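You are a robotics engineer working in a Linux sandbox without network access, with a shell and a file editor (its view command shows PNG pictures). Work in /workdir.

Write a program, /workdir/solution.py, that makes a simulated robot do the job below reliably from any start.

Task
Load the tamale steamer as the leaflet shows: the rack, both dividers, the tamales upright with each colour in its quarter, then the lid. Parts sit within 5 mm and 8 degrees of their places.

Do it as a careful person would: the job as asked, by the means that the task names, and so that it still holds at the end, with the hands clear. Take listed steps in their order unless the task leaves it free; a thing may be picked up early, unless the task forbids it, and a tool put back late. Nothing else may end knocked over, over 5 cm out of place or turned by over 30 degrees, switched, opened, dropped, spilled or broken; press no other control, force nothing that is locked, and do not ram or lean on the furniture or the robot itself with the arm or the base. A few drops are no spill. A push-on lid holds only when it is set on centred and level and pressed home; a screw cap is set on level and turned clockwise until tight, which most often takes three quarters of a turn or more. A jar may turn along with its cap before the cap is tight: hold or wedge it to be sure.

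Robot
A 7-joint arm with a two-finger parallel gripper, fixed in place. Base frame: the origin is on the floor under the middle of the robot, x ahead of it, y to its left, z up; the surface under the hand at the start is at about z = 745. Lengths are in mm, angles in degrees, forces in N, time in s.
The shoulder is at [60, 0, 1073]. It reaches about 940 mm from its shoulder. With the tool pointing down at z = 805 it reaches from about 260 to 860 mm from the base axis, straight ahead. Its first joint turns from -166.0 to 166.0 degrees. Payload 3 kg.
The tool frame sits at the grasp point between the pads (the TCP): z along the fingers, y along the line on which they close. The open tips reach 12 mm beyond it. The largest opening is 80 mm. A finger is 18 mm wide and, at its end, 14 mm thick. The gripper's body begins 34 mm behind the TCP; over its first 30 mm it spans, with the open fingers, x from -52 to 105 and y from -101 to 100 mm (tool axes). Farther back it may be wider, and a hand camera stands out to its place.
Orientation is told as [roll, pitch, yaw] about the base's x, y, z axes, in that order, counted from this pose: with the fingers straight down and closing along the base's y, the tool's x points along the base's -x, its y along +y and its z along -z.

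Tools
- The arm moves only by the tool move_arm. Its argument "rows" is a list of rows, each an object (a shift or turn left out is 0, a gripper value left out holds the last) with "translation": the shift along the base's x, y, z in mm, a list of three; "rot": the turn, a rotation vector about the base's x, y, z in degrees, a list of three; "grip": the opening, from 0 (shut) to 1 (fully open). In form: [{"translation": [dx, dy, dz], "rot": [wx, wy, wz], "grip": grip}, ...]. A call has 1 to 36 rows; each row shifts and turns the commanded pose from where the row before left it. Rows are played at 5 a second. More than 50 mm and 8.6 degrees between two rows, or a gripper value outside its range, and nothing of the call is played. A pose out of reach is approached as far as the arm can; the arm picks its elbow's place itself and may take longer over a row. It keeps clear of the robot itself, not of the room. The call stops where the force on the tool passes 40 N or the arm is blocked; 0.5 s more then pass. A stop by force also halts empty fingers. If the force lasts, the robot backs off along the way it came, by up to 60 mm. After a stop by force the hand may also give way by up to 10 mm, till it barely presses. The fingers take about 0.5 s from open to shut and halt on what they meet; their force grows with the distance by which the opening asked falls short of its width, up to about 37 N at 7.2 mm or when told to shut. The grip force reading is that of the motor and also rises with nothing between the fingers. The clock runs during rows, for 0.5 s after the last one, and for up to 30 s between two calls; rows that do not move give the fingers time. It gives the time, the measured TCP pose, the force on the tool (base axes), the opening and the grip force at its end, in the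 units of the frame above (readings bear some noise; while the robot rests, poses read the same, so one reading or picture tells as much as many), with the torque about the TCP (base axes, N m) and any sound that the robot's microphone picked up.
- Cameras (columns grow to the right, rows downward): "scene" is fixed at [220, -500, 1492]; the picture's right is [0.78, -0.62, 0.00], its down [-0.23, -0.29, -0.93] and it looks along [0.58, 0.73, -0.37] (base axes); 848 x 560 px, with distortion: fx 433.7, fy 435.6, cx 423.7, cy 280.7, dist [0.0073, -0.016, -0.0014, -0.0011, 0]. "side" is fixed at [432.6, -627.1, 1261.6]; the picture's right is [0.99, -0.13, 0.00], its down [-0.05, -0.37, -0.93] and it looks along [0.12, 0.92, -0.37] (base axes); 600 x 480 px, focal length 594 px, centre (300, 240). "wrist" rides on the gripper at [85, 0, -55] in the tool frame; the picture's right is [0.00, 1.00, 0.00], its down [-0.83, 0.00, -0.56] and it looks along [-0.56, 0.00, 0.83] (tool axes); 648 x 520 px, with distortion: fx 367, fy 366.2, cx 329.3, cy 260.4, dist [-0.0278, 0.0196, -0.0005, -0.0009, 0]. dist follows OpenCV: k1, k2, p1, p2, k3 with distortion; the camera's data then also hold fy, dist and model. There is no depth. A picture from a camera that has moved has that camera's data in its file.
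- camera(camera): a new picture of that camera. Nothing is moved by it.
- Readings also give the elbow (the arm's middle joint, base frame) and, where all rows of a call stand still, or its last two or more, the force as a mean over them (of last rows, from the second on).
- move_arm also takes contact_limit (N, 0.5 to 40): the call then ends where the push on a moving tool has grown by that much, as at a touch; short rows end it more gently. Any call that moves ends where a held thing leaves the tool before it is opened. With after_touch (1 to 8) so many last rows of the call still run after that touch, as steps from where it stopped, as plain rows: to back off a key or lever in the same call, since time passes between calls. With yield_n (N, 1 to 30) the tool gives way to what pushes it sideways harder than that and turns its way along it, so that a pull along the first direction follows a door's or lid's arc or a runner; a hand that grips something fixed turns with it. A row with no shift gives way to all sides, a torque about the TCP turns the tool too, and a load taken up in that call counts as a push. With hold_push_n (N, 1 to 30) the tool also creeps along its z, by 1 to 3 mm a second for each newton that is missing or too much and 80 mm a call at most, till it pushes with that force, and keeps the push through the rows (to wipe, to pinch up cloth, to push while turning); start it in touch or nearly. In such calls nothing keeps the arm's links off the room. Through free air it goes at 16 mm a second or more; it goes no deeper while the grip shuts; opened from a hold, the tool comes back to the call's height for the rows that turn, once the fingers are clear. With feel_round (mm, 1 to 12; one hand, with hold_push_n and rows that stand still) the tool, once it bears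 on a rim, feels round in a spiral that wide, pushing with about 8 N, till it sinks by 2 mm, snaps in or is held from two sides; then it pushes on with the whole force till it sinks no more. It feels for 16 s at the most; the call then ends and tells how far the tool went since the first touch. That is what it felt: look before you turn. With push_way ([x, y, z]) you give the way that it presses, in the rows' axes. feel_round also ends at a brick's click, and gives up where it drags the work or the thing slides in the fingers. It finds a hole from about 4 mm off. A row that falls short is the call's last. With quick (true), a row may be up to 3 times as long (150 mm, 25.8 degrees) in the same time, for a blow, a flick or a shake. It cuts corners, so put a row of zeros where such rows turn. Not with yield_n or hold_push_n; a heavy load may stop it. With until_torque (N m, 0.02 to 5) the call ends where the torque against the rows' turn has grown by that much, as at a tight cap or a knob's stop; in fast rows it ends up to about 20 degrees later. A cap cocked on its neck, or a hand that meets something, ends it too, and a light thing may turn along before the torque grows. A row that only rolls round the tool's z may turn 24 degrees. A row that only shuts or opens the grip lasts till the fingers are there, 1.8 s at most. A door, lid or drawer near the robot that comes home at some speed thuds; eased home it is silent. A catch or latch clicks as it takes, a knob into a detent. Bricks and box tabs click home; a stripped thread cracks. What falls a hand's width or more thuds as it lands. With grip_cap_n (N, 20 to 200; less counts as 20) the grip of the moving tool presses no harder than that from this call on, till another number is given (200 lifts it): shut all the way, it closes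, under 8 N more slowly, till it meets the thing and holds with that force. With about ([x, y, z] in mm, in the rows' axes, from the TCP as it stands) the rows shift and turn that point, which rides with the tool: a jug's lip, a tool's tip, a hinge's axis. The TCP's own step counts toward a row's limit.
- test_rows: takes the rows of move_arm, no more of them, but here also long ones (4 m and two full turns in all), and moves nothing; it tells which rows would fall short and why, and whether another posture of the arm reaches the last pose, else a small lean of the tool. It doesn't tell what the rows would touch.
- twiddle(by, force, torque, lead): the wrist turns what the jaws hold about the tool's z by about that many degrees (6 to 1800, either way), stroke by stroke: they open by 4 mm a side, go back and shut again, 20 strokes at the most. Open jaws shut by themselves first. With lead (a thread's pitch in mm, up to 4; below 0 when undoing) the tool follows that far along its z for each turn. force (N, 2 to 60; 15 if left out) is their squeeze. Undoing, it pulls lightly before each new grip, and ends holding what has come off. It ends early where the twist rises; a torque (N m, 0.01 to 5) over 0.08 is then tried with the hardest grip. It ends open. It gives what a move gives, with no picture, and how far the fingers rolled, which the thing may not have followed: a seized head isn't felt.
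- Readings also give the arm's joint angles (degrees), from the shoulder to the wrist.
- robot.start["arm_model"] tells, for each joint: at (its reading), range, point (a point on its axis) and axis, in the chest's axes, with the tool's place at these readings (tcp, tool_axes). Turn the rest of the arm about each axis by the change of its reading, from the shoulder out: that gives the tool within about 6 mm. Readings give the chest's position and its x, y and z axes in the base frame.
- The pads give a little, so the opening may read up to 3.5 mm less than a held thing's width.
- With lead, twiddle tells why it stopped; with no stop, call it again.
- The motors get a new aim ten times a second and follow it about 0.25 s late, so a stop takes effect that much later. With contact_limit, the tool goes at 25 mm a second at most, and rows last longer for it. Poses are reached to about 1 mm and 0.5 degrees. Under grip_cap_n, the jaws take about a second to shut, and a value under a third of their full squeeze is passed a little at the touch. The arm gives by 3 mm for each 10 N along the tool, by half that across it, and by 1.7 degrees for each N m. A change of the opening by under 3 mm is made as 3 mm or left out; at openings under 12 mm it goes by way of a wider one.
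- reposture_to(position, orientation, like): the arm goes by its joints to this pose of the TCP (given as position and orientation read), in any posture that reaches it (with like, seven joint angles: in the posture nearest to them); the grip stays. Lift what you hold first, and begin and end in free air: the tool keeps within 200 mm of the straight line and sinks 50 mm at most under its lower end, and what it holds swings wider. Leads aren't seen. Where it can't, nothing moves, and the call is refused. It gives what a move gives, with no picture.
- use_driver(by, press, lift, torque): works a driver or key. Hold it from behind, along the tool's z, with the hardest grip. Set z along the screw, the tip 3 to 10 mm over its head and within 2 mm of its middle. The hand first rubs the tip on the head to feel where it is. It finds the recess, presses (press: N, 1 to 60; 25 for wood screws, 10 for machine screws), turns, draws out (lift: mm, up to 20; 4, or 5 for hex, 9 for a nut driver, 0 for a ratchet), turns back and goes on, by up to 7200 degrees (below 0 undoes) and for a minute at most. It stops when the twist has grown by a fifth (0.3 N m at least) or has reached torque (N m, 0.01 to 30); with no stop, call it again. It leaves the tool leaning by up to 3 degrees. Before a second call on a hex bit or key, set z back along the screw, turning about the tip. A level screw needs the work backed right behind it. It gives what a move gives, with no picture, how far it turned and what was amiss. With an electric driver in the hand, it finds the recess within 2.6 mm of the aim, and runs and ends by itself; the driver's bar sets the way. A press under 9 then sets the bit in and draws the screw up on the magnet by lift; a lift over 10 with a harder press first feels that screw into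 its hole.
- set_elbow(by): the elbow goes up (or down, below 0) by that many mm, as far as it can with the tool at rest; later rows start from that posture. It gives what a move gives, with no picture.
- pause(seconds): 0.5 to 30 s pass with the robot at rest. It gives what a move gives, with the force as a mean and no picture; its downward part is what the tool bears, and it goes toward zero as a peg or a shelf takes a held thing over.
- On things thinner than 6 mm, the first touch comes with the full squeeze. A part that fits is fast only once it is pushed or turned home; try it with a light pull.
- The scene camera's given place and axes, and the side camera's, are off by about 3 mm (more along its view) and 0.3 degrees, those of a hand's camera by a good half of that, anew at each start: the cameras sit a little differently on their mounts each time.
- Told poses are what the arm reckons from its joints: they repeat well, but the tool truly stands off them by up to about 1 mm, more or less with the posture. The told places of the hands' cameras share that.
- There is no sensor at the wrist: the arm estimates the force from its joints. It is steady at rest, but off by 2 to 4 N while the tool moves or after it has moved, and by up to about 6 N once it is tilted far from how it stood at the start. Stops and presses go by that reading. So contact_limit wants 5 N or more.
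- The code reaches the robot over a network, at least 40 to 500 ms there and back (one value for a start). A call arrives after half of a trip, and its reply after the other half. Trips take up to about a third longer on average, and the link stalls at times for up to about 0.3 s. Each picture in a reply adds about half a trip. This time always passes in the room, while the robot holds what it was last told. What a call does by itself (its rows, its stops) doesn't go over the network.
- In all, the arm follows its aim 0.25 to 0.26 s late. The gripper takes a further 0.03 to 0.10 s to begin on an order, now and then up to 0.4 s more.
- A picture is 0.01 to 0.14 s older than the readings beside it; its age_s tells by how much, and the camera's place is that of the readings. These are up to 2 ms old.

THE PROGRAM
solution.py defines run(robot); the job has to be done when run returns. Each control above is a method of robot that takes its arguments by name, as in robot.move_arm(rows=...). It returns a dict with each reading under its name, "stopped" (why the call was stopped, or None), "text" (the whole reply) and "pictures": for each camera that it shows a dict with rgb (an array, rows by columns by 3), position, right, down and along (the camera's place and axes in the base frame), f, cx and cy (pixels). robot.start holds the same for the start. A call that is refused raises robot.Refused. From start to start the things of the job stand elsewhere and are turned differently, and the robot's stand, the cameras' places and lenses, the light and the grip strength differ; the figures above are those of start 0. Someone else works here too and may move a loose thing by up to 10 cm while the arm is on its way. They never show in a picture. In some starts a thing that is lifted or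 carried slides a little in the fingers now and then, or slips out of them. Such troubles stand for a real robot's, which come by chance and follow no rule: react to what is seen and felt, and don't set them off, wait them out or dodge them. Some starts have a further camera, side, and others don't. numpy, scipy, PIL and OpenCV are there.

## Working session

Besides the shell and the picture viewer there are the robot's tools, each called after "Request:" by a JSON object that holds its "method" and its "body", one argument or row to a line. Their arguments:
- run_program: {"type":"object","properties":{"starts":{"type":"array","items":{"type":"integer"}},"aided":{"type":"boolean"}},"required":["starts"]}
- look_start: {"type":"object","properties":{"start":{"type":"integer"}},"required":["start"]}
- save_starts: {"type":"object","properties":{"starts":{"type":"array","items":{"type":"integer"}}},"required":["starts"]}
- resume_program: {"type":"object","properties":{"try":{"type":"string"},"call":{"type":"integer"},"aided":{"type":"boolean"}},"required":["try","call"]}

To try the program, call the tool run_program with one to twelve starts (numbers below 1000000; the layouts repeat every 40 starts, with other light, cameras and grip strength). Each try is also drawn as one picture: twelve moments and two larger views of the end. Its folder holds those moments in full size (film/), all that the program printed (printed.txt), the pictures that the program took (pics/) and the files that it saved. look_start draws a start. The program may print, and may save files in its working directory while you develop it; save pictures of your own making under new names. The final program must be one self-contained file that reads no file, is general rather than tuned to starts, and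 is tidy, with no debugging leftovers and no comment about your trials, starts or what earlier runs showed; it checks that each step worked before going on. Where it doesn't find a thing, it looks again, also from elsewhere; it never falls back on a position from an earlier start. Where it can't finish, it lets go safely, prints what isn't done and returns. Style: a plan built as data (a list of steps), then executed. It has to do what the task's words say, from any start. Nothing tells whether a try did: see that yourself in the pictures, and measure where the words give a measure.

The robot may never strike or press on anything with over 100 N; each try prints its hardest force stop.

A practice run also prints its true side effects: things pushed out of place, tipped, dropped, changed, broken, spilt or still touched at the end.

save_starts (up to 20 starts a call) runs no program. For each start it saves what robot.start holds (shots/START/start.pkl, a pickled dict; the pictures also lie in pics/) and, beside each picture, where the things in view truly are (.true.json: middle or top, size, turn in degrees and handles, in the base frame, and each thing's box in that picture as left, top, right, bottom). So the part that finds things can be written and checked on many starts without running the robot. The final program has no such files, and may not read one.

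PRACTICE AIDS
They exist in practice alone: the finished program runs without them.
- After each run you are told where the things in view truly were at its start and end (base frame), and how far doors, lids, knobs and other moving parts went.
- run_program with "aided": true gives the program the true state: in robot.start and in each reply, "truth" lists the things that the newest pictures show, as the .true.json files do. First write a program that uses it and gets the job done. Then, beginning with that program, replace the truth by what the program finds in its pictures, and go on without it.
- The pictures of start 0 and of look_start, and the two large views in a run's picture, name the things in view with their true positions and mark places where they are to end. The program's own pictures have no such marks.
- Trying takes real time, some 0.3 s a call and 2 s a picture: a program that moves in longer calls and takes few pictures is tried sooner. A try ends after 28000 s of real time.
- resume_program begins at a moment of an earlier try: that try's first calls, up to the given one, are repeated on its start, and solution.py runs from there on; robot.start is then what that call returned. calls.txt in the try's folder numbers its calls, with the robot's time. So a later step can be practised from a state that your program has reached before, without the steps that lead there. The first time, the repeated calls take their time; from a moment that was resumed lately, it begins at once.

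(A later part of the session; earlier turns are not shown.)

Request:
{"method": "run_program", "body": {
  "starts": [200,201,202,203,204,205,206,207,208,209,210,211]
}}

```text
start 200: the program ran to its end; ended at 664 s after 338 calls; force stops 0; side effects: none; picture: runs/027_start200/film.png
truly, at the start (base frame, mm): small tamale pot middle [578.0, 298.0, 821.0], turned -46.0 degrees; steamer rack middle [224.0, 553.0, 786.0], turned -149.0 degrees; lower divider middle [397.0, 590.0, 799.0], turned -46.0 degrees; upper divider middle [433.0, 625.0, 799.0], turned -46.0 degrees; frozen green tamale middle [488.0, 441.0, 804.0], turned -46.0 degrees; frozen green tamale middle [704.0, 160.0, 804.0], turned 26.0 degrees; frozen red tamale middle [335.0, 271.0, 795.0], turned 122.0 degrees; frozen red tamale middle [538.0, 533.0, 804.0], turned -134.0 degrees; frozen pink tamale middle [794.0, 244.0, 804.0], turned -45.0 degrees; frozen pink tamale middle [437.0, 391.0, 804.0], turned -46.0 degrees; frozen yellow tamale middle [602.0, 79.0, 804.0], turned 53.0 degrees; frozen yellow tamale middle [844.0, 217.0, 804.0], turned -42.0 degrees; glass steamer lid middle [806.0, 66.0, 777.0], turned -46.0 degrees
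truly, at the end (base frame, mm): small tamale pot middle [578.0, 298.0, 821.0], turned -46.0 degrees; steamer rack middle [576.0, 297.0, 794.0], turned -135.0 degrees; lower divider middle [576.0, 297.0, 827.0], turned -45.0 degrees; upper divider middle [576.0, 298.0, 827.0], turned -136.0 degrees; frozen green tamale middle [634.0, 276.0, 832.0], turned -43.0 degrees; frozen green tamale middle [633.0, 319.0, 832.0], turned 68.0 degrees; frozen red tamale middle [601.0, 354.0, 832.0], turned -179.0 degrees; frozen red tamale middle [557.0, 354.0, 832.0], turned -29.0 degrees; frozen pink tamale middle [521.0, 277.0, 832.0], turned -21.0 degrees; frozen pink tamale middle [522.0, 321.0, 832.0], turned -49.0 degrees; frozen yellow tamale middle [555.0, 242.0, 832.0], turned 103.0 degrees; frozen yellow tamale middle [600.0, 242.0, 832.0], turned -108.0 degrees; glass steamer lid middle [578.0, 298.0, 905.0], turned -46.0 degrees; blue board middle [578.0, 298.0, 760.0], turned -46.0 degrees; steamer leaflet middle [740.0, 615.0, 878.0], turned -60.0 degrees
The steamer is loaded.

start 201: the program ran to its end; ended at 628 s after 304 calls; force stops 0; side effects: none; picture: runs/027_start201/film.png
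truly, at the start (base frame, mm): small tamale pot middle [402.0, 375.0, 821.0], turned -42.0 degrees; steamer rack middle [49.0, 598.0, 786.0], turned -170.0 degrees; lower divider middle [209.0, 626.0, 799.0], turned -45.0 degrees; upper divider middle [244.0, 661.0, 799.0], turned -45.0 degrees; frozen green tamale middle [345.0, 668.0, 795.0], turned -134.0 degrees; frozen green tamale middle [498.0, 243.0, 804.0], turned -121.0 degrees; frozen red tamale middle [122.0, 339.0, 795.0], turned -64.0 degrees; frozen red tamale middle [313.0, 491.0, 804.0], turned 167.0 degrees; frozen pink tamale middle [424.0, 124.0, 804.0], turned 94.0 degrees; frozen pink tamale middle [207.0, 477.0, 804.0], turned -8.0 degrees; frozen yellow tamale middle [476.0, 71.0, 804.0], turned 29.0 degrees; frozen yellow tamale middle [591.0, 320.0, 804.0], turned 132.0 degrees; glass steamer lid middle [658.0, 167.0, 777.0], turned 133.0 degrees; blue board middle [393.0, 336.0, 760.0], turned -45.0 degrees
truly, at the end (base frame, mm): small tamale pot middle [402.0, 375.0, 821.0], turned -42.0 degrees; steamer rack middle [404.0, 377.0, 794.0], turned -132.0 degrees; lower divider middle [404.0, 377.0, 827.0], turned -42.0 degrees; upper divider middle [404.0, 376.0, 827.0], turned -132.0 degrees; frozen green tamale middle [457.0, 400.0, 832.0], turned -131.0 degrees; frozen green tamale middle [459.0, 357.0, 832.0], turned -67.0 degrees; frozen red tamale middle [422.0, 433.0, 832.0], turned -21.0 degrees; frozen red tamale middle [378.0, 429.0, 832.0], turned -163.0 degrees; frozen pink tamale middle [345.0, 394.0, 832.0], turned 45.0 degrees; frozen pink tamale middle [347.0, 351.0, 832.0], turned -10.0 degrees; frozen yellow tamale middle [384.0, 318.0, 832.0], turned 71.0 degrees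; frozen yellow tamale middle [427.0, 320.0, 832.0], turned -113.0 degrees; glass steamer lid middle [401.0, 374.0, 905.0], turned 121.0 degrees; blue board middle [393.0, 336.0, 760.0], turned -45.0 degrees; steamer leaflet middle [633.0, 567.0, 878.0], turned -46.0 degrees
The steamer is loaded.

start 202: the program ran to its end; ended at 620 s after 323 calls; force stops 0; side effects: none; picture: runs/027_start202/film.png
truly, at the start (base frame, mm): small tamale pot middle [499.0, 442.0, 821.0], turned -45.0 degrees; steamer rack middle [187.0, 592.0, 790.0], turned 66.0 degrees; lower divider middle [315.0, 732.0, 799.0], turned -45.0 degrees; upper divider middle [350.0, 767.0, 799.0], turned -45.0 degrees; frozen green tamale middle [407.0, 584.0, 804.0], turned -45.0 degrees; frozen green tamale middle [682.0, 418.0, 804.0], turned -167.0 degrees; frozen red tamale middle [249.0, 438.0, 795.0], turned 30.0 degrees; frozen red tamale middle [452.0, 796.0, 795.0], turned 106.0 degrees; frozen pink tamale middle [641.0, 351.0, 804.0], turned -45.0 degrees; frozen pink tamale middle [356.0, 533.0, 804.0], turned -45.0 degrees; frozen yellow tamale middle [539.0, 249.0, 804.0], turned -45.0 degrees; frozen yellow tamale middle [728.0, 373.0, 804.0], turned -138.0 degrees; glass steamer lid middle [663.0, 168.0, 777.0], turned -147.0 degrees
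truly, at the end (base frame, mm): small tamale pot middle [499.0, 442.0, 821.0], turned -45.0 degrees; steamer rack middle [498.0, 443.0, 794.0], turned 45.0 degrees; lower divider middle [497.0, 443.0, 827.0], turned -45.0 degrees; upper divider middle [497.0, 442.0, 827.0], turned -135.0 degrees; frozen green tamale middle [554.0, 421.0, 832.0], turned -48.0 degrees; frozen green tamale middle [555.0, 464.0, 832.0], turned 97.0 degrees; frozen red tamale middle [520.0, 499.0, 832.0], turned 27.0 degrees; frozen red tamale middle [477.0, 498.0, 832.0], turned -157.0 degrees; frozen pink tamale middle [442.0, 422.0, 832.0], turned -117.0 degrees; frozen pink tamale middle [443.0, 463.0, 832.0], turned -48.0 degrees; frozen yellow tamale middle [476.0, 386.0, 832.0], turned -48.0 degrees; frozen yellow tamale middle [521.0, 387.0, 832.0], turned -96.0 degrees; glass steamer lid middle [500.0, 442.0, 905.0], turned -132.0 degrees; blue board middle [499.0, 442.0, 760.0], turned -45.0 degrees; steamer leaflet middle [771.0, 653.0, 878.0], turned -28.0 degrees
The steamer is loaded.

start 203: the program ran to its end; ended at 964 s after 445 calls; force stops 0; side effects: none; picture: runs/027_start203/film.png
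truly, at the start (base frame, mm): small tamale pot middle [499.0, 301.0, 821.0], turned -45.0 degrees; steamer rack middle [158.0, 490.0, 786.0], turned 175.0 degrees; lower divider middle [315.0, 590.0, 799.0], turned -45.0 degrees; upper divider middle [350.0, 626.0, 799.0], turned -45.0 degrees; frozen green tamale middle [431.0, 463.0, 804.0], turned 67.0 degrees; frozen green tamale middle [839.0, 279.0, 764.0], turned 134.0 degrees; frozen red tamale middle [260.0, 295.0, 795.0], turned 159.0 degrees; frozen red tamale middle [461.0, 532.0, 804.0], turned 50.0 degrees; frozen pink tamale middle [561.0, 181.0, 804.0], turned 18.0 degrees; frozen pink tamale middle [356.0, 392.0, 804.0], turned -45.0 degrees; frozen yellow tamale middle [506.0, 112.0, 804.0], turned -77.0 degrees; frozen yellow tamale middle [692.0, 260.0, 804.0], turned -45.0 degrees; glass steamer lid middle [748.0, 71.0, 777.0], turned -134.0 degrees; blue board middle [499.0, 301.0, 760.0], turned -45.0 degrees
truly, at the end (base frame, mm): small tamale pot middle [499.0, 301.0, 821.0], turned -45.0 degrees; steamer rack middle [498.0, 301.0, 794.0], turned 135.0 degrees; lower divider middle [498.0, 301.0, 827.0], turned -45.0 degrees; upper divider middle [498.0, 301.0, 827.0], turned -135.0 degrees; frozen green tamale middle [554.0, 280.0, 832.0], turned 136.0 degrees; frozen green tamale middle [554.0, 324.0, 832.0], turned -142.0 degrees; frozen red tamale middle [521.0, 358.0, 832.0], turned -144.0 degrees; frozen red tamale middle [477.0, 356.0, 832.0], turned 153.0 degrees; frozen pink tamale middle [443.0, 279.0, 832.0], turned -31.0 degrees; frozen pink tamale middle [443.0, 323.0, 832.0], turned -48.0 degrees; frozen yellow tamale middle [476.0, 244.0, 832.0], turned -41.0 degrees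; frozen yellow tamale middle [521.0, 244.0, 832.0], turned 54.0 degrees; glass steamer lid middle [499.0, 300.0, 905.0], turned -148.0 degrees; blue board middle [499.0, 301.0, 760.0], turned -45.0 degrees; steamer leaflet middle [681.0, 603.0, 878.0], turned -30.0 degrees
stand the second green tamale in: the green tamale slipped out of the fingers
stand the second green tamale in: the green tamale slipped out of the fingers
stand the second red tamale in: the red tamale slipped out of the fingers
stand the second yellow tamale in: the yellow tamale slipped out of the fingers
stand the second yellow tamale in: the yellow tamale slipped out of the fingers
The steamer is loaded.

start 204: the program ran to its end; ended at 775 s after 349 calls; force stops 0; side effects: none; picture: runs/027_start204/film.png
truly, at the start (base frame, mm): small tamale pot middle [605.0, 336.0, 821.0], turned -45.0 degrees; steamer rack middle [285.0, 539.0, 790.0], turned -78.0 degrees; lower divider middle [421.0, 626.0, 799.0], turned -45.0 degrees; upper divider middle [456.0, 661.0, 799.0], turned -45.0 degrees; frozen green tamale middle [598.0, 538.0, 804.0], turned 114.0 degrees; frozen green tamale middle [707.0, 168.0, 804.0], turned -164.0 degrees; frozen red tamale middle [398.0, 261.0, 795.0], turned -59.0 degrees; frozen red tamale middle [576.0, 700.0, 795.0], turned 48.0 degrees; frozen pink tamale middle [697.0, 54.0, 804.0], turned -9.0 degrees; frozen pink tamale middle [463.0, 427.0, 804.0], turned -45.0 degrees; frozen yellow tamale middle [644.0, 122.0, 804.0], turned 122.0 degrees; frozen yellow tamale middle [815.0, 317.0, 804.0], turned -145.0 degrees; glass steamer lid middle [834.0, 106.0, 777.0], turned -45.0 degrees
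truly, at the end (base frame, mm): small tamale pot middle [605.0, 336.0, 821.0], turned -45.0 degrees; steamer rack middle [605.0, 335.0, 794.0], turned -135.0 degrees; lower divider middle [605.0, 335.0, 827.0], turned -45.0 degrees; upper divider middle [606.0, 335.0, 827.0], turned -135.0 degrees; frozen green tamale middle [660.0, 357.0, 832.0], turned 9.0 degrees; frozen green tamale middle [660.0, 315.0, 832.0], turned -167.0 degrees; frozen red tamale middle [628.0, 392.0, 832.0], turned -170.0 degrees; frozen red tamale middle [583.0, 392.0, 832.0], turned -38.0 degrees; frozen pink tamale middle [549.0, 313.0, 832.0], turned -133.0 degrees; frozen pink tamale middle [550.0, 357.0, 832.0], turned -36.0 degrees; frozen yellow tamale middle [583.0, 280.0, 832.0], turned 41.0 degrees; frozen yellow tamale middle [627.0, 280.0, 832.0], turned 170.0 degrees; glass steamer lid middle [606.0, 337.0, 905.0], turned -30.0 degrees; blue board middle [605.0, 336.0, 760.0], turned -45.0 degrees; steamer leaflet middle [884.0, 562.0, 878.0], turned -56.0 degrees
The steamer is loaded.

start 205: the program ran to its end; ended at 572 s after 306 calls; force stops 0; side effects: none; picture: runs/027_start205/film.png
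truly, at the start (base frame, mm): small tamale pot middle [499.0, 371.0, 821.0], turned -45.0 degrees; steamer rack middle [161.0, 530.0, 786.0], turned 55.0 degrees; lower divider middle [315.0, 661.0, 799.0], turned -45.0 degrees; upper divider middle [350.0, 696.0, 799.0], turned -45.0 degrees; frozen green tamale middle [385.0, 523.0, 804.0], turned 104.0 degrees; frozen green tamale middle [607.0, 206.0, 804.0], turned 151.0 degrees; frozen red tamale middle [262.0, 421.0, 804.0], turned 90.0 degrees; frozen red tamale middle [441.0, 596.0, 804.0], turned 78.0 degrees; frozen pink tamale middle [641.0, 280.0, 804.0], turned -45.0 degrees; frozen pink tamale middle [301.0, 619.0, 804.0], turned 126.0 degrees; frozen yellow tamale middle [498.0, 171.0, 804.0], turned 132.0 degrees; frozen yellow tamale middle [758.0, 301.0, 804.0], turned 162.0 degrees; glass steamer lid middle [728.0, 141.0, 777.0], turned -45.0 degrees; blue board middle [499.0, 371.0, 760.0], turned -45.0 degrees
truly, at the end (base frame, mm): small tamale pot middle [499.0, 371.0, 821.0], turned -45.0 degrees; steamer rack middle [500.0, 373.0, 794.0], turned 45.0 degrees; lower divider middle [501.0, 373.0, 827.0], turned -45.0 degrees; upper divider middle [501.0, 373.0, 827.0], turned -135.0 degrees; frozen green tamale middle [554.0, 392.0, 832.0], turned 71.0 degrees; frozen green tamale middle [554.0, 349.0, 832.0], turned -140.0 degrees; frozen red tamale middle [522.0, 427.0, 832.0], turned 123.0 degrees; frozen red tamale middle [477.0, 427.0, 832.0], turned 162.0 degrees; frozen pink tamale middle [443.0, 392.0, 832.0], turned 6.0 degrees; frozen pink tamale middle [443.0, 349.0, 832.0], turned 120.0 degrees; frozen yellow tamale middle [478.0, 315.0, 832.0], turned 171.0 degrees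; frozen yellow tamale middle [521.0, 315.0, 832.0], turned -105.0 degrees; glass steamer lid middle [499.0, 370.0, 905.0], turned -30.0 degrees; blue board middle [499.0, 371.0, 760.0], turned -45.0 degrees; steamer leaflet middle [641.0, 683.0, 878.0], turned -43.0 degrees
The steamer is loaded.

start 206: the program ran to its end; ended at 665 s after 340 calls; force stops 0; side effects: none; picture: runs/027_start206/film.png
truly, at the start (base frame, mm): small tamale pot middle [534.0, 336.0, 821.0], turned -45.0 degrees; steamer rack middle [230.0, 554.0, 790.0], turned 168.0 degrees; lower divider middle [350.0, 626.0, 799.0], turned -45.0 degrees; upper divider middle [386.0, 661.0, 799.0], turned -45.0 degrees; frozen green tamale middle [443.0, 478.0, 804.0], turned -45.0 degrees; frozen green tamale middle [720.0, 322.0, 804.0], turned 127.0 degrees; frozen red tamale middle [286.0, 323.0, 795.0], turned 15.0 degrees; frozen red tamale middle [503.0, 694.0, 795.0], turned -3.0 degrees; frozen pink tamale middle [660.0, 270.0, 804.0], turned 34.0 degrees; frozen pink tamale middle [406.0, 410.0, 804.0], turned 162.0 degrees; frozen yellow tamale middle [547.0, 136.0, 804.0], turned 124.0 degrees; frozen yellow tamale middle [636.0, 42.0, 804.0], turned -67.0 degrees; glass steamer lid middle [764.0, 106.0, 777.0], turned -45.0 degrees
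truly, at the end (base frame, mm): small tamale pot middle [534.0, 336.0, 821.0], turned -45.0 degrees; steamer rack middle [535.0, 337.0, 794.0], turned 135.0 degrees; lower divider middle [536.0, 337.0, 827.0], turned -45.0 degrees; upper divider middle [536.0, 336.0, 827.0], turned -135.0 degrees; frozen green tamale middle [588.0, 315.0, 832.0], turned -69.0 degrees; frozen green tamale middle [589.0, 358.0, 832.0], turned 124.0 degrees; frozen red tamale middle [557.0, 391.0, 832.0], turned 66.0 degrees; frozen red tamale middle [512.0, 391.0, 832.0], turned 98.0 degrees; frozen pink tamale middle [479.0, 314.0, 832.0], turned 80.0 degrees; frozen pink tamale middle [479.0, 357.0, 832.0], turned -146.0 degrees; frozen yellow tamale middle [514.0, 280.0, 832.0], turned 176.0 degrees; frozen yellow tamale middle [555.0, 281.0, 832.0], turned 36.0 degrees; glass steamer lid middle [533.0, 335.0, 905.0], turned -60.0 degrees; blue board middle [534.0, 336.0, 760.0], turned -45.0 degrees; steamer leaflet middle [793.0, 565.0, 878.0], turned -45.0 degrees
The steamer is loaded.

start 207: the program ran to its end; ended at 582 s after 312 calls; force stops 0; side effects: none; picture: runs/027_start207/film.png
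truly, at the start (base frame, mm): small tamale pot middle [615.0, -40.0, 821.0], turned -90.0 degrees; steamer rack middle [505.0, 343.0, 786.0], turned 140.0 degrees; lower divider middle [690.0, 295.0, 799.0], turned -90.0 degrees; upper divider middle [740.0, 295.0, 799.0], turned -90.0 degrees; frozen green tamale middle [646.0, 103.0, 804.0], turned 169.0 degrees; frozen green tamale middle [555.0, -200.0, 804.0], turned 93.0 degrees; frozen red tamale middle [416.0, 29.0, 795.0], turned -65.0 degrees; frozen red tamale middle [801.0, 251.0, 795.0], turned 100.0 degrees; frozen pink tamale middle [757.0, -293.0, 804.0], turned 49.0 degrees; frozen pink tamale middle [579.0, 125.0, 804.0], turned -90.0 degrees; frozen yellow tamale middle [484.0, -206.0, 804.0], turned -143.0 degrees; frozen yellow tamale middle [642.0, -168.0, 804.0], turned -111.0 degrees; glass steamer lid middle [593.0, -357.0, 777.0], turned 78.0 degrees; blue board middle [615.0, -40.0, 760.0], turned -90.0 degrees
truly, at the end (base frame, mm): small tamale pot middle [615.0, -40.0, 821.0], turned -90.0 degrees; steamer rack middle [616.0, -41.0, 794.0], turned 180.0 degrees; lower divider middle [617.0, -41.0, 827.0], turned -90.0 degrees; upper divider middle [617.0, -41.0, 827.0], turned 180.0 degrees; frozen green tamale middle [670.0, -65.0, 832.0], turned 107.0 degrees; frozen green tamale middle [639.0, -96.0, 832.0], turned 159.0 degrees; frozen red tamale middle [670.0, -17.0, 832.0], turned -29.0 degrees; frozen red tamale middle [640.0, 15.0, 832.0], turned -177.0 degrees; frozen pink tamale middle [560.0, -15.0, 832.0], turned 38.0 degrees; frozen pink tamale middle [591.0, 15.0, 832.0], turned -96.0 degrees; frozen yellow tamale middle [560.0, -63.0, 832.0], turned -105.0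 degrees; frozen yellow tamale middle [589.0, -96.0, 832.0], turned -114.0 degrees; glass steamer lid middle [615.0, -41.0, 905.0], turned 78.0 degrees; blue board middle [615.0, -40.0, 760.0], turned -90.0 degrees; steamer leaflet middle [960.0, -48.0, 878.0], turned -104.0 degrees
The steamer is loaded.

start 208: the program ran to its end; ended at 686 s after 341 calls; force stops 0; side effects: none; picture: runs/027_start208/film.png
truly, at the start (base frame, mm): small tamale pot middle [463.0, 265.0, 821.0], turned -45.0 degrees; steamer rack middle [146.0, 420.0, 790.0], turned 158.0 degrees; lower divider middle [279.0, 555.0, 799.0], turned -45.0 degrees; upper divider middle [315.0, 590.0, 799.0], turned -45.0 degrees; frozen green tamale middle [430.0, 629.0, 795.0], turned -19.0 degrees; frozen green tamale middle [756.0, 166.0, 804.0], turned -40.0 degrees; frozen red tamale middle [205.0, 227.0, 763.0], turned -44.0 degrees; frozen red tamale middle [445.0, 479.0, 804.0], turned -164.0 degrees; frozen pink tamale middle [525.0, 140.0, 804.0], turned 25.0 degrees; frozen pink tamale middle [321.0, 356.0, 804.0], turned -45.0 degrees; frozen yellow tamale middle [600.0, 208.0, 804.0], turned 111.0 degrees; frozen yellow tamale middle [561.0, -41.0, 804.0], turned -91.0 degrees; glass steamer lid middle [693.0, 35.0, 777.0], turned -45.0 degrees; blue board middle [463.0, 265.0, 760.0], turned -45.0 degrees; steamer leaflet middle [716.0, 476.0, 878.0], turned -35.0 degrees
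truly, at the end (base frame, mm): small tamale pot middle [463.0, 265.0, 821.0], turned -45.0 degrees; steamer rack middle [463.0, 267.0, 794.0], turned 135.0 degrees; lower divider middle [463.0, 267.0, 827.0], turned -45.0 degrees; upper divider middle [463.0, 267.0, 827.0], turned -135.0 degrees; frozen green tamale middle [518.0, 287.0, 832.0], turned -6.0 degrees; frozen green tamale middle [518.0, 243.0, 832.0], turned -86.0 degrees; frozen red tamale middle [441.0, 321.0, 832.0], turned -90.0 degrees; frozen red tamale middle [485.0, 320.0, 832.0], turned -113.0 degrees; frozen pink tamale middle [407.0, 243.0, 832.0], turned 108.0 degrees; frozen pink tamale middle [406.0, 286.0, 832.0], turned -48.0 degrees; frozen yellow tamale middle [484.0, 210.0, 832.0], turned 62.0 degrees; frozen yellow tamale middle [441.0, 210.0, 832.0], turned -34.0 degrees; glass steamer lid middle [464.0, 265.0, 905.0], turned -60.0 degrees; blue board middle [463.0, 265.0, 760.0], turned -45.0 degrees; steamer leaflet middle [716.0, 476.0, 878.0], turned -35.0 degrees
The steamer is loaded.

start 209: the program ran to its end; ended at 628 s after 326 calls; force stops 0; side effects: none; picture: runs/027_start209/film.png
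truly, at the start (base frame, mm): small tamale pot middle [342.0, -568.0, 821.0], turned 47.0 degrees; steamer rack middle [513.0, -225.0, 790.0], turned 82.0 degrees; lower divider middle [626.0, -350.0, 799.0], turned -135.0 degrees; upper divider middle [661.0, -385.0, 799.0], turned -135.0 degrees; frozen green tamale middle [478.0, -442.0, 804.0], turned -135.0 degrees; frozen green tamale middle [77.0, -610.0, 804.0], turned -140.0 degrees; frozen red tamale middle [221.0, -368.0, 795.0], turned 87.0 degrees; frozen red tamale middle [663.0, -534.0, 795.0], turned -95.0 degrees; frozen pink tamale middle [215.0, -658.0, 804.0], turned 75.0 degrees; frozen pink tamale middle [407.0, -415.0, 804.0], turned -172.0 degrees; frozen yellow tamale middle [180.0, -486.0, 804.0], turned -155.0 degrees; frozen yellow tamale middle [296.0, -727.0, 804.0], turned -135.0 degrees; glass steamer lid middle [106.0, -764.0, 777.0], turned -135.0 degrees; blue board middle [336.0, -534.0, 760.0], turned -135.0 degrees
truly, at the end (base frame, mm): small tamale pot middle [342.0, -568.0, 821.0], turned 47.0 degrees; steamer rack middle [343.0, -567.0, 794.0], turned 47.0 degrees; lower divider middle [342.0, -566.0, 827.0], turned -133.0 degrees; upper divider middle [343.0, -566.0, 827.0], turned 137.0 degrees; frozen green tamale middle [322.0, -625.0, 832.0], turned -76.0 degrees; frozen green tamale middle [367.0, -623.0, 832.0], turned -176.0 degrees; frozen red tamale middle [399.0, -588.0, 832.0], turned 108.0 degrees; frozen red tamale middle [398.0, -545.0, 832.0], turned -28.0 degrees; frozen pink tamale middle [319.0, -514.0, 832.0], turned 32.0 degrees; frozen pink tamale middle [363.0, -511.0, 832.0], turned 166.0 degrees; frozen yellow tamale middle [287.0, -548.0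, 832.0], turned -142.0 degrees; frozen yellow tamale middle [287.0, -592.0, 832.0], turned -139.0 degrees; glass steamer lid middle [342.0, -568.0, 905.0], turned -148.0 degrees; blue board middle [336.0, -534.0, 760.0], turned -135.0 degrees; steamer leaflet middle [539.0, -844.0, 878.0], turned -127.0 degrees
The steamer is loaded.

start 210: the program ran to its end; ended at 774 s after 342 calls; force stops 0; side effects: none; picture: runs/027_start210/film.png
truly, at the start (base frame, mm): small tamale pot middle [605.0, 406.0, 821.0], turned -45.0 degrees; steamer rack middle [281.0, 545.0, 786.0], turned -118.0 degrees; lower divider middle [421.0, 696.0, 799.0], turned -45.0 degrees; upper divider middle [456.0, 732.0, 799.0], turned -45.0 degrees; frozen green tamale middle [504.0, 574.0, 804.0], turned -3.0 degrees; frozen green tamale middle [624.0, 241.0, 804.0], turned 41.0 degrees; frozen red tamale middle [398.0, 346.0, 795.0], turned 129.0 degrees; frozen red tamale middle [439.0, 606.0, 804.0], turned -13.0 degrees; frozen pink tamale middle [747.0, 315.0, 804.0], turned -45.0 degrees; frozen pink tamale middle [449.0, 507.0, 804.0], turned 55.0 degrees; frozen yellow tamale middle [660.0, 191.0, 804.0], turned -65.0 degrees; frozen yellow tamale middle [910.0, 305.0, 804.0], turned 173.0 degrees; glass steamer lid middle [817.0, 137.0, 777.0], turned -129.0 degrees
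truly, at the end (base frame, mm): small tamale pot middle [605.0, 406.0, 821.0], turned -45.0 degrees; steamer rack middle [606.0, 407.0, 794.0], turned -135.0 degrees; lower divider middle [607.0, 407.0, 827.0], turned -45.0 degrees; upper divider middle [607.0, 407.0, 827.0], turned -135.0 degrees; frozen green tamale middle [660.0, 428.0, 832.0], turned -117.0 degrees; frozen green tamale middle [660.0, 384.0, 832.0], turned 65.0 degrees; frozen red tamale middle [627.0, 463.0, 832.0], turned 18.0 degrees; frozen red tamale middle [584.0, 462.0, 832.0], turned -88.0 degrees; frozen pink tamale middle [549.0, 385.0, 832.0], turned 171.0 degrees; frozen pink tamale middle [549.0, 428.0, 832.0], turned 35.0 degrees; frozen yellow tamale middle [583.0, 350.0, 832.0], turned -166.0 degrees; frozen yellow tamale middle [627.0, 350.0, 832.0], turned -92.0 degrees; glass steamer lid middle [606.0, 406.0, 905.0], turned -144.0 degrees; blue board middle [605.0, 406.0, 760.0], turned -45.0 degrees; steamer leaflet middle [797.0, 645.0, 878.0], turned -37.0 degrees
The steamer is loaded.

start 211: the program ran to its end; ended at 618 s after 336 calls; force stops 0; side effects: none; picture: runs/027_start211/film.png
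truly, at the start (base frame, mm): small tamale pot middle [453.0, 377.0, 821.0], turned 133.0 degrees; steamer rack middle [197.0, 638.0, 790.0], turned -85.0 degrees; lower divider middle [350.0, 697.0, 799.0], turned -45.0 degrees; upper divider middle [385.0, 732.0, 799.0], turned -45.0 degrees; frozen green tamale middle [424.0, 556.0, 804.0], turned -100.0 degrees; frozen green tamale middle [813.0, 328.0, 804.0], turned -159.0 degrees; frozen red tamale middle [246.0, 450.0, 795.0], turned 83.0 degrees; frozen red tamale middle [473.0, 636.0, 804.0], turned 69.0 degrees; frozen pink tamale middle [688.0, 322.0, 804.0], turned 58.0 degrees; frozen pink tamale middle [392.0, 498.0, 804.0], turned -45.0 degrees; frozen yellow tamale middle [534.0, 241.0, 804.0], turned -143.0 degrees; frozen yellow tamale middle [608.0, 263.0, 804.0], turned -14.0 degrees; glass steamer lid middle [754.0, 161.0, 777.0], turned -24.0 degrees
truly, at the end (base frame, mm): small tamale pot middle [453.0, 377.0, 821.0], turned 133.0 degrees; steamer rack middle [452.0, 378.0, 794.0], turned -47.0 degrees; lower divider middle [451.0, 377.0, 827.0], turned -48.0 degrees; upper divider middle [451.0, 377.0, 827.0], turned -137.0 degrees; frozen green tamale middle [509.0, 353.0, 832.0], turned -174.0 degrees; frozen green tamale middle [509.0, 396.0, 832.0], turned -143.0 degrees; frozen red tamale middle [478.0, 433.0, 832.0], turned 117.0 degrees; frozen red tamale middle [434.0, 435.0, 832.0], turned 156.0 degrees; frozen pink tamale middle [396.0, 358.0, 832.0], turned 53.0 degrees; frozen pink tamale middle [398.0, 401.0, 832.0], turned -14.0 degrees; frozen yellow tamale middle [429.0, 323.0, 832.0], turned -179.0 degrees; frozen yellow tamale middle [473.0, 321.0, 832.0], turned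 94.0 degrees; glass steamer lid middle [453.0, 377.0, 905.0], turned -11.0 degrees; blue board middle [534.0, 407.0, 760.0], turned -45.0 degrees
The steamer is loaded.
```

```bash
cd /workdir; ls runs/027_start200 runs/027_start200/film | head -40; ls runs/027_start200/pics | head -5; cat runs/027_start200/printed.txt | head; tail -3 runs/027_start200/calls.txt
```

```text
runs/027_start200:
calls.txt
film
film.png
pics
printed.txt
solution.py

runs/027_start200/film:
00_0s.png
01_34s.png
02_71s.png
03_107s.png
04_137s.png
05_172s.png
06_216s.png
07_274s.png
08_341s.png
09_447s.png
10_556s.png
11_664s.png
000_scene.json
000_scene.png
000_side.json
000_side.png
000_wrist.json
The steamer is loaded.
336 662.3 s move_arm
337 663.8 s move_arm
338 664.0 s camera
```

View /workdir/runs/027_start203/film.png

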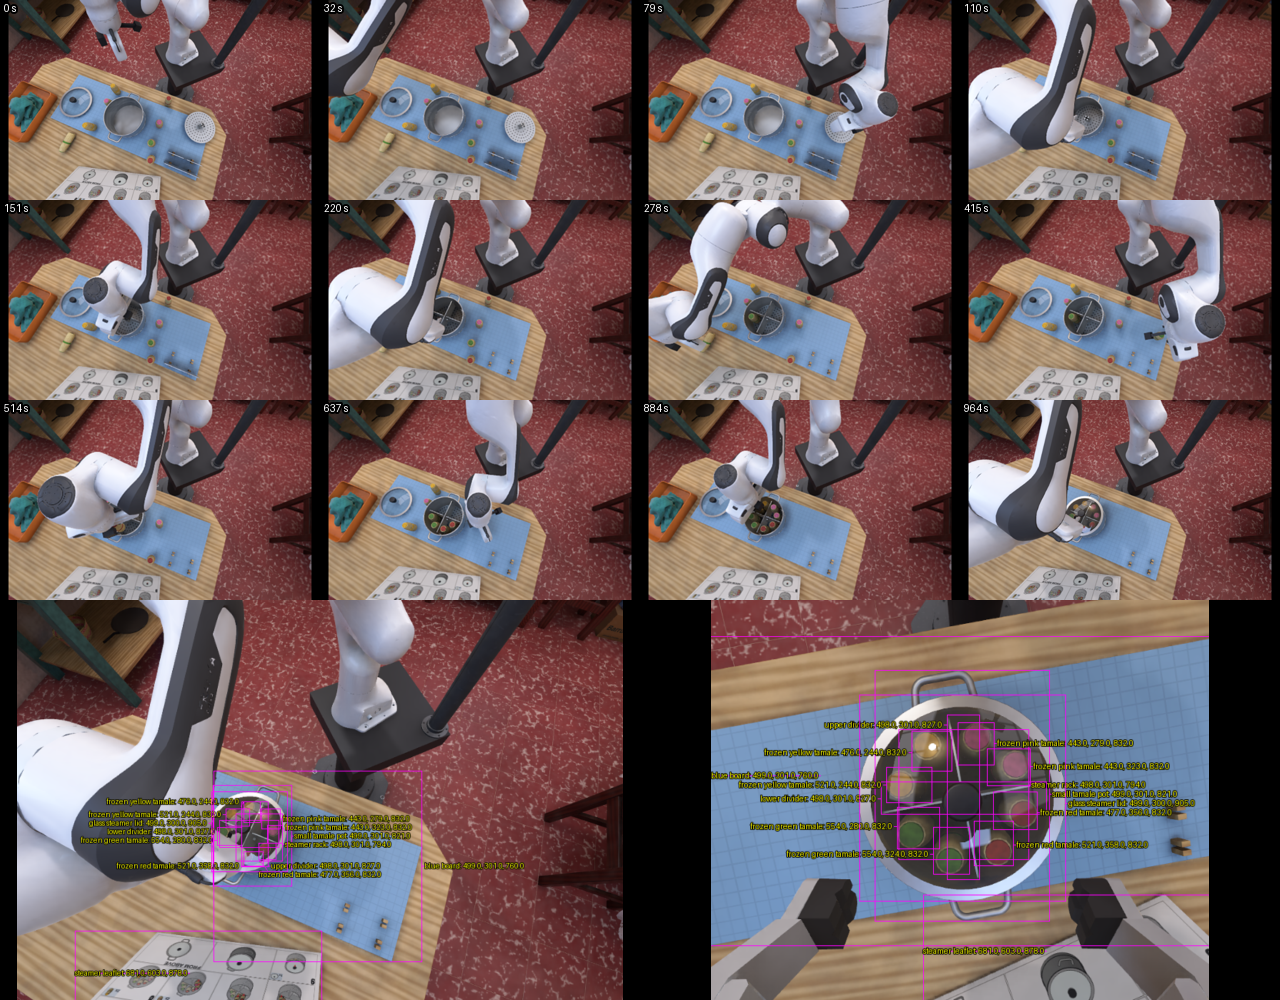

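```bash
cd /workdir/dev && cat > endscore.py <<'EOF'
# usage: python3 endscore.py file ; line: start | pot x y yaw | rack x y yaw | lower x y yaw | upper x y yaw | 8 tamales x y (g g r r p p y y) | lid x y
import sys, numpy as np
Q=[(1,1)]*2+[(-1,1)]*2+[(-1,-1)]*2+[(1,-1)]*2
w=lambda a,p:(a+p/2)%p-p/2
for l in open(sys.argv[1]):
    s,pot,rk,lo,up,tm,lid=[np.array(x.split(),float) for x in l.split('|')]
    h=np.degrees(np.arctan2(pot[1],pot[0]))-90; y=w(pot[2]-h,180)+h; c,sn=np.cos(np.radians(y)),np.sin(np.radians(y))
    f=lambda p:np.array([[c,sn],[-sn,c]])@(p[:2]-pot[:2]); n=np.linalg.norm
    t=[min(n(f(p)-np.multiply(q,k)) for k in((55,24),(24,55))) for p,q in zip(tm.reshape(8,2),Q)]
    d=[n(f(p)) for p in (rk,lo,up,lid)]; a=[w(rk[2]-y,90),w(lo[2]-y,180),w(up[2]-y-90,180)]
    print(int(s[0]),'worst %.1f'%max(t+d),'rack/lower/upper/lid',np.round(d,1),'tamales',np.round(t,1),'turn',a and np.round(a))
EOF
cat > e027.txt <<'EOF'
200|578 298 -46|576 297 -135|576 297 -45|576 298 -136|634 276 633 319 601 354 557 354 521 277 522 321 555 242 600 242|578 298
201|402 375 -42|404 377 -132|404 377 -42|404 376 -132|457 400 459 357 422 433 378 429 345 394 347 351 384 318 427 320|401 374
202|499 442 -45|498 443 45|497 443 -45|497 442 -135|554 421 555 464 520 499 477 498 442 422 443 463 476 386 521 387|500 442
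203|499 301 -45|498 301 135|498 301 -45|498 301 -135|554 280 554 324 521 358 477 356 443 279 443 323 476 244 521 244|499 300
204|605 336 -45|605 335 -135|605 335 -45|606 335 -135|660 357 660 315 628 392 583 392 549 313 550 357 583 280 627 280|606 337
205|499 371 -45|500 373 45|501 373 -45|501 373 -135|554 392 554 349 522 427 477 427 443 392 443 349 478 315 521 315|499 370
206|534 336 -45|535 337 135|536 337 -45|536 336 -135|588 315 589 358 557 391 512 391 479 314 479 357 514 280 555 281|533 335
207|615 -40 -90|616 -41 180|617 -41 -90|617 -41 180|670 -65 639 -96 670 -17 640 15 560 -15 591 15 560 -63 589 -96|615 -41
208|463 265 -45|463 267 135|463 267 -45|463 267 -135|518 287 518 243 441 321 485 320 407 243 406 286 484 210 441 210|464 265
209|342 -568 47|343 -567 47|342 -566 -133|343 -566 137|322 -625 367 -623 399 -588 398 -545 319 -514 363 -511 287 -548 287 -592|342 -568
210|605 406 -45|606 407 -135|607 407 -45|607 407 -135|660 428 660 384 627 463 584 462 549 385 549 428 583 350 627 350|606 406
211|453 377 133|452 378 -47|451 377 -48|451 377 -137|509 353 509 396 478 433 434 435 396 358 398 401 429 323 473 321|453 377
EOF
python3 endscore.py e027.txt
```

```text
200 worst 2.2 rack/lower/upper/lid [2.2 2.2 2.  0. ] tamales [1.  1.2 0.5 0.2 0.8 0.5 0.5 1.1] turn [1. 1. 0.]
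201 worst 2.8 rack/lower/upper/lid [2.8 2.8 2.2 1.4] tamales [0.4 1.  1.5 1.  0.1 0.9 1.  0.4] turn [0. 0. 0.]
202 worst 2.2 rack/lower/upper/lid [1.4 2.2 2.  1. ] tamales [1.3 0.2 1.5 0.2 2.2 0.9 1.1 0.9] turn [0. 0. 0.]
203 worst 1.6 rack/lower/upper/lid [1. 1. 1. 1.] tamales [1.3 1.4 1.1 0.9 0.2 0.2 1.6 1.1] turn [0. 0. 0.]
204 worst 1.4 rack/lower/upper/lid [1.  1.  1.4 1.4] tamales [1.3 1.3 1.1 0.2 1.1 1.3 0.2 0.2] turn [0. 0. 0.]
205 worst 2.8 rack/lower/upper/lid [2.2 2.8 2.8 1. ] tamales [1.3 0.9 1.1 0.2 0.9 0.2 0.9 0.2] turn [0. 0. 0.]
206 worst 2.2 rack/lower/upper/lid [1.4 2.2 2.  1.4] tamales [2.1 0.9 1.4 0.9 0.9 1.3 1.9 1.3] turn [0. 0. 0.]
207 worst 2.2 rack/lower/upper/lid [1.4 2.2 2.2 1. ] tamales [1.  1.  1.  1.  1.  0.  1.  2.2] turn [0. 0. 0.]
208 worst 2.0 rack/lower/upper/lid [2. 2. 2. 1.] tamales [0.9 0.9 0.2 0.9 0.2 1.5 1.3 0.9] turn [0. 0. 0.]
209 worst 2.2 rack/lower/upper/lid [1.4 2.  2.2 0. ] tamales [0.4 1.1 0.4 1.3 1.4 1.1 1.6 0.2] turn [0. 0. 0.]
210 worst 2.2 rack/lower/upper/lid [1.4 2.2 2.2 1. ] tamales [0.9 0.9 1.1 0.9 0.9 0.2 0.2 0.2] turn [0. 0. 0.]
211 worst 2.0 rack/lower/upper/lid [1.4 2.  2.  0. ] tamales [0.9 1.1 1.5 1.7 1.  0.2 1.1 0.6] turn [-0. -1. -0.]
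```

```bash
cd /workdir/dev && cat src/20_vision.py
```

```text
# ---------------------------------------------------------------- pictures

# Regions in the plane of log(red / green) and log(blue / green).
HUES = {
    "green": ((-0.02, -0.58), (-0.02, -2.5), (-2.5, -2.5), (-2.5, -0.2), (-0.3, -0.2)),
    "red": ((0.46, -0.02), (0.56, 0.11), (0.72, 0.14), (2.5, 0.3), (2.5, -1.2), (0.66, -0.7), (0.45, -0.35)),
    "pink": ((0.28, 0.06), (0.47, 0.02), (0.56, 0.12), (0.72, 0.15), (2.5, 0.4), (2.5, 1.5), (0.22, 1.5)),
    "yellow": ((0.02, -0.58), (0.27, -0.68), (0.58, -0.95), (1.0, -2.9), (0.02, -2.9)),
    "husk": ((-0.16, -0.17), (0.03, -0.07), (0.46, -0.52), (0.36, -0.7), (0.0, -0.53)),
    "blue": ((-0.55, 0.1), (-0.12, 0.1), (-0.12, 0.5), (-0.55, 0.5)),
    "grey": ((-0.12, -0.14), (0.14, -0.14), (0.14, 0.16), (-0.12, 0.16)),
}
BOARD_HUE = (-0.23, 0.23)


def blurred(image, sigma):
    return cv2.GaussianBlur(image, (0, 0), sigma) if sigma else image


class View:
    """A picture, its camera, and the feature maps that shapes are matched against."""

    def __init__(self, picture, hidden=(), mount=Pose(), cast=(0, 0)):
        self.rgb = np.asarray(picture["rgb"], np.float32)
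        left, _, right = np.linalg.svd(np.array([picture[k] for k in ("right", "down", "along")], float).T)
        self.told = Pose(picture["position"], left @ right)
        self.camera = self.told @ mount
        self.focal = np.array([picture["f"], picture.get("fy", picture["f"])], float)
        self.centre = np.array([picture["cx"], picture["cy"]], float)
        self.lens = np.array(picture.get("dist", np.zeros(5)), float)
        self.cast, self.maps = cast, {}
        self.open = np.ones(self.rgb.shape[:2], np.float32)
        for corners in hidden:
            cv2.fillConvexPoly(self.open, cv2.convexHull(self.project(corners).astype(np.int32)), 0)
        self.open = cv2.erode(self.open, np.ones((7, 7)), borderValue=0)

    def project(self, points, camera=None):
        camera = camera or self.camera
        local = (points - camera.p) @ camera.R
        depth = np.maximum(local[..., 2], 1.0)
        x, y = (np.clip(local[..., i] / depth, -2, 2) for i in (0, 1))
        k1, k2, p1, p2, _ = self.lens
        r2 = np.minimum(x * x + y * y, 1.6)
        gain = 1 + r2 * (k1 + r2 * k2) + 2 * (p1 * y + p2 * x)
        return np.stack([x * gain + p2 * r2, y * gain + p1 * r2], -1) * self.focal + self.centre

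    def on_level(self, pixels, height):
        """Where the rays through the pixels meet a level plane."""
        flat = ((np.reshape(pixels, (-1, 1, 2)) - self.centre) / self.focal).astype(float)
        flat = cv2.undistortPoints(flat, np.eye(3), self.lens)[:, 0]
        rays = np.c_[flat, np.ones(len(flat))] @ self.camera.R.T
        return self.camera.p + rays * (height - self.camera.p[2]) / np.minimum(rays[:, 2:], -1e-3)

    def map(self, name, blur=0):
        """A feature map; its last channel tells where the picture is free of the fingers."""
        if (name, blur) not in self.maps:
            if blur:
                layers = blurred(self.map(name)[..., :-1], blur) * (np.hypot(1, blur) if name == "edges" else 1)
            else:
                layers = self._hue(name) if name in HUES else getattr(self, "_" + name)()
            self.maps[name, blur] = (np.dstack([layers, self.open]) * self.open[..., None]).astype(np.float32)
        return self.maps[name, blur]

    def sample(self, name, blur, pixels):
        pixels = pixels.astype(np.float32)
        return cv2.remap(self.map(name, blur), pixels[..., 0], pixels[..., 1], cv2.INTER_LINEAR)

    def _edges(self):
        """Crests of the colour gradient, each as a vector at twice the gradient's angle."""
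        image = blurred(np.log(self.rgb + 20), 0.7)
        gx, gy = (cv2.Sobel(image, cv2.CV_32F, dx, 1 - dx, scale=1 / 8) for dx in (1, 0))
        doubled = np.dstack([(gx * gx - gy * gy).sum(2), (2 * gx * gy).sum(2)])
        strength = np.linalg.norm(doubled, axis=2) ** 0.5
        around = blurred(strength, 2.2)
        crest = 2.0 * np.maximum(strength - around, 0) / (around + 0.03)
        return unit(doubled) * np.minimum(crest, 1.5)[..., None]

    def _light(self):
        return np.log(blurred(self.rgb, 0.6) + 20).mean(2)

    def _dark(self):
        grey = blurred(self.rgb.mean(2), 0.7)
        return np.clip(3.0 - 4.0 * grey / np.median(grey), 0, 1)

    def _hue(self, name):
        region = np.zeros((600, 600), np.float32)
        cv2.fillPoly(region, [np.round(300 + 100 * np.array(HUES[name])).astype(np.int32)], 1)
        return cv2.remap(blurred(region, 2.5), (300 + 100 * self.hues()).astype(np.float32), None, cv2.INTER_LINEAR)

    def hues(self):
        levels = np.log(blurred(self.rgb, 0.6) + 4)
        return levels[..., ::2] - levels[..., 1:2] - self.cast

    def blobs(self, name, smallest, largest):
        """The middles of the patches of a hue."""
        _, _, stats, middles = cv2.connectedComponentsWithStats((self.map(name)[..., 0] > 0.5).astype(np.uint8))
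        return middles[(stats[:, 4] >= smallest) & (stats[:, 4] <= largest)]


# ---------------------------------------------------------------- matching shapes to pictures
# A shape is a function of the eye's place in the part's frame. It lists what should be seen from
# there: Lines (edge points with their directions) and Patches (points on a feature map).

@dataclass
class Lines:
    points: np.ndarray
    along: np.ndarray
    weight: float = 1.0


@dataclass
class Patch:
    name: str
    points: np.ndarray
    weight: float = 1.0


def circle(radius, height, count, middle=0.0, span=360.0):
    angles = np.radians(middle + span * ((np.arange(count) + 0.5) / count - 0.5))
    return np.c_[radius * np.cos(angles), radius * np.sin(angles), np.full(count, float(height))]


def arc(*arguments, **keywords):
    points = circle(*arguments, **keywords)
    return Lines(points, unit(np.cross(UP, points)))


def polyline(corners, step):
    corners = np.array(corners, float)
    points, along = [], []
    for a, b in zip(corners, corners[1:]):
        count = max(1, round(np.linalg.norm(b - a) / step))
        points += [a + (b - a) * (i + 0.5) / count for i in range(count)]
        along += [unit(b - a)] * count
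    return Lines(np.array(points), np.array(along))


def flanks(profile, eye, step):
    """The two outlines of a turned body, given as (height, radius) pairs."""
    lines = []
    for side in (1, -1):
        corners = []
        for height, radius in profile:
            away = np.degrees(np.arccos(min(0.95, radius / (np.hypot(*eye[:2]) + 1e-6))))
            corners.append(radius * direction(heading(eye) + side * away) + height * UP)
        lines.append(polyline(corners, step))
    return lines


def responses(view, features, places, axes, blur):
    """For each feature and pose: how well each of its points agrees (0 to 1), and if it is in sight."""
    lines = [f for f in features if isinstance(f, Lines)]
    if lines:
        lines = [Lines(np.concatenate([f.points for f in lines]), np.concatenate([f.along for f in lines]))]
    for feature in lines + [f for f in features if isinstance(f, Patch)]:
        points = feature.points @ axes.transpose(0, 2, 1) + places[:, None]
        pixels = view.project(points)
        if isinstance(feature, Lines):
            dx, dy = np.moveaxis(unit(view.project(points + feature.along @ axes.transpose(0, 2, 1)) - pixels), 2, 0)
            value = view.sample("edges", blur, pixels)
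            yield feature, np.maximum(value[..., 0] * (dy * dy - dx * dx) - value[..., 1] * 2 * dx * dy, 0), value[..., 2]
        else:
            value = view.sample(feature.name, blur, pixels)
            yield feature, value[..., 0], value[..., 1]


def evidence(shape, views, guess, places, axes, blur):
    """How strongly the pictures speak for each of many poses near a guess."""
    total = np.zeros(len(places))
    for view in views:
        for feature, agrees, seen in responses(view, shape(guess.inverse(view.camera.p)), places, axes, blur):
            total += feature.weight * (agrees - 0.2 * seen * (feature.weight > 0)).sum(1)
    return total


def agreement(shape, views, pose, kind=None, share=0.4):
    """The mean agreement of a shape's lines (or patches of one kind), less if under `share` is in sight."""
    found = expected = count = 0.0
    for view in views:
        features = [f for f in shape(pose.inverse(view.camera.p)) if getattr(f, "name", None) == kind and f.weight > 0]
        for _, agrees, seen in responses(view, features, pose.p[None], pose.R[None], 0.7):
            found, expected, count = found + agrees.sum(), expected + seen.sum(), count + seen.size
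    return found / max(expected, share * count / len(views), 1.0)


def fit(shape, views, guess, spread, blurs=(4, 2, 0.7), frame=np.eye(3)):
    """Refines a pose, coarse to fine. spread: how far it may be off, as shifts and turns in `frame`."""
    random = np.random.default_rng(0)
    spread = np.array(spread, float)
    best, scatter = np.zeros(6), np.eye(6)

    def changes(trials):
        return (trials[:, :3] * spread[:3]) @ frame.T, (trials[:, 3:] * spread[3:]) @ frame.T

    for blur in blurs:
        current = guess.nudged(np.concatenate(changes(best[None]), 1)[0])
        for _ in range(6):
            trials = best + random.standard_normal((160, 6)) @ np.linalg.cholesky(scatter).T
            trials[0] = best
            shifts, turns = changes(trials)
            score = evidence(shape, views, current, guess.p + shifts, turn(turns) @ guess.R, blur)
            elite = trials[np.argsort(0.25 * (trials ** 2) @ (spread > 0) - score)[:16]]
            scatter = 0.25 * scatter + 0.75 * (elite - best).T @ (elite - best) / len(elite) + 1e-6 * np.eye(6)
            best = elite[:8].mean(0)
        scatter = scatter * 4 + 0.003 * np.eye(6)
    return guess.nudged(np.concatenate(changes(best[None]), 1)[0])


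def search(shape, views, guess, reach, step, yaws=(0,), blur=4, keep=1, spacing=30):
    """The best level poses on a grid round a guess; reach is along the guess's own x and y."""
    x, y = np.meshgrid(*(np.arange(-r, r + 1e-6, step) for r in reach))
    places = guess(np.c_[x.ravel(), y.ravel(), np.zeros(x.size)])
    scores = np.zeros((len(yaws), len(places)))
    for row, yaw in zip(scores, yaws):
        turned = Pose(guess.p, about_z(yaw) @ guess.R)
        for start in range(0, len(places), 4000):
            row[start:start + 4000] = evidence(shape, views, turned, places[start:start + 4000], turned.R[None], blur)
    found = []
    for _ in range(keep):
        i, j = np.unravel_index(scores.argmax(), scores.shape)
        found.append(Pose(places[j], about_z(yaws[i]) @ guess.R))
        scores[:, apart(places, places[j]) < spacing] = -np.inf
    return found
```

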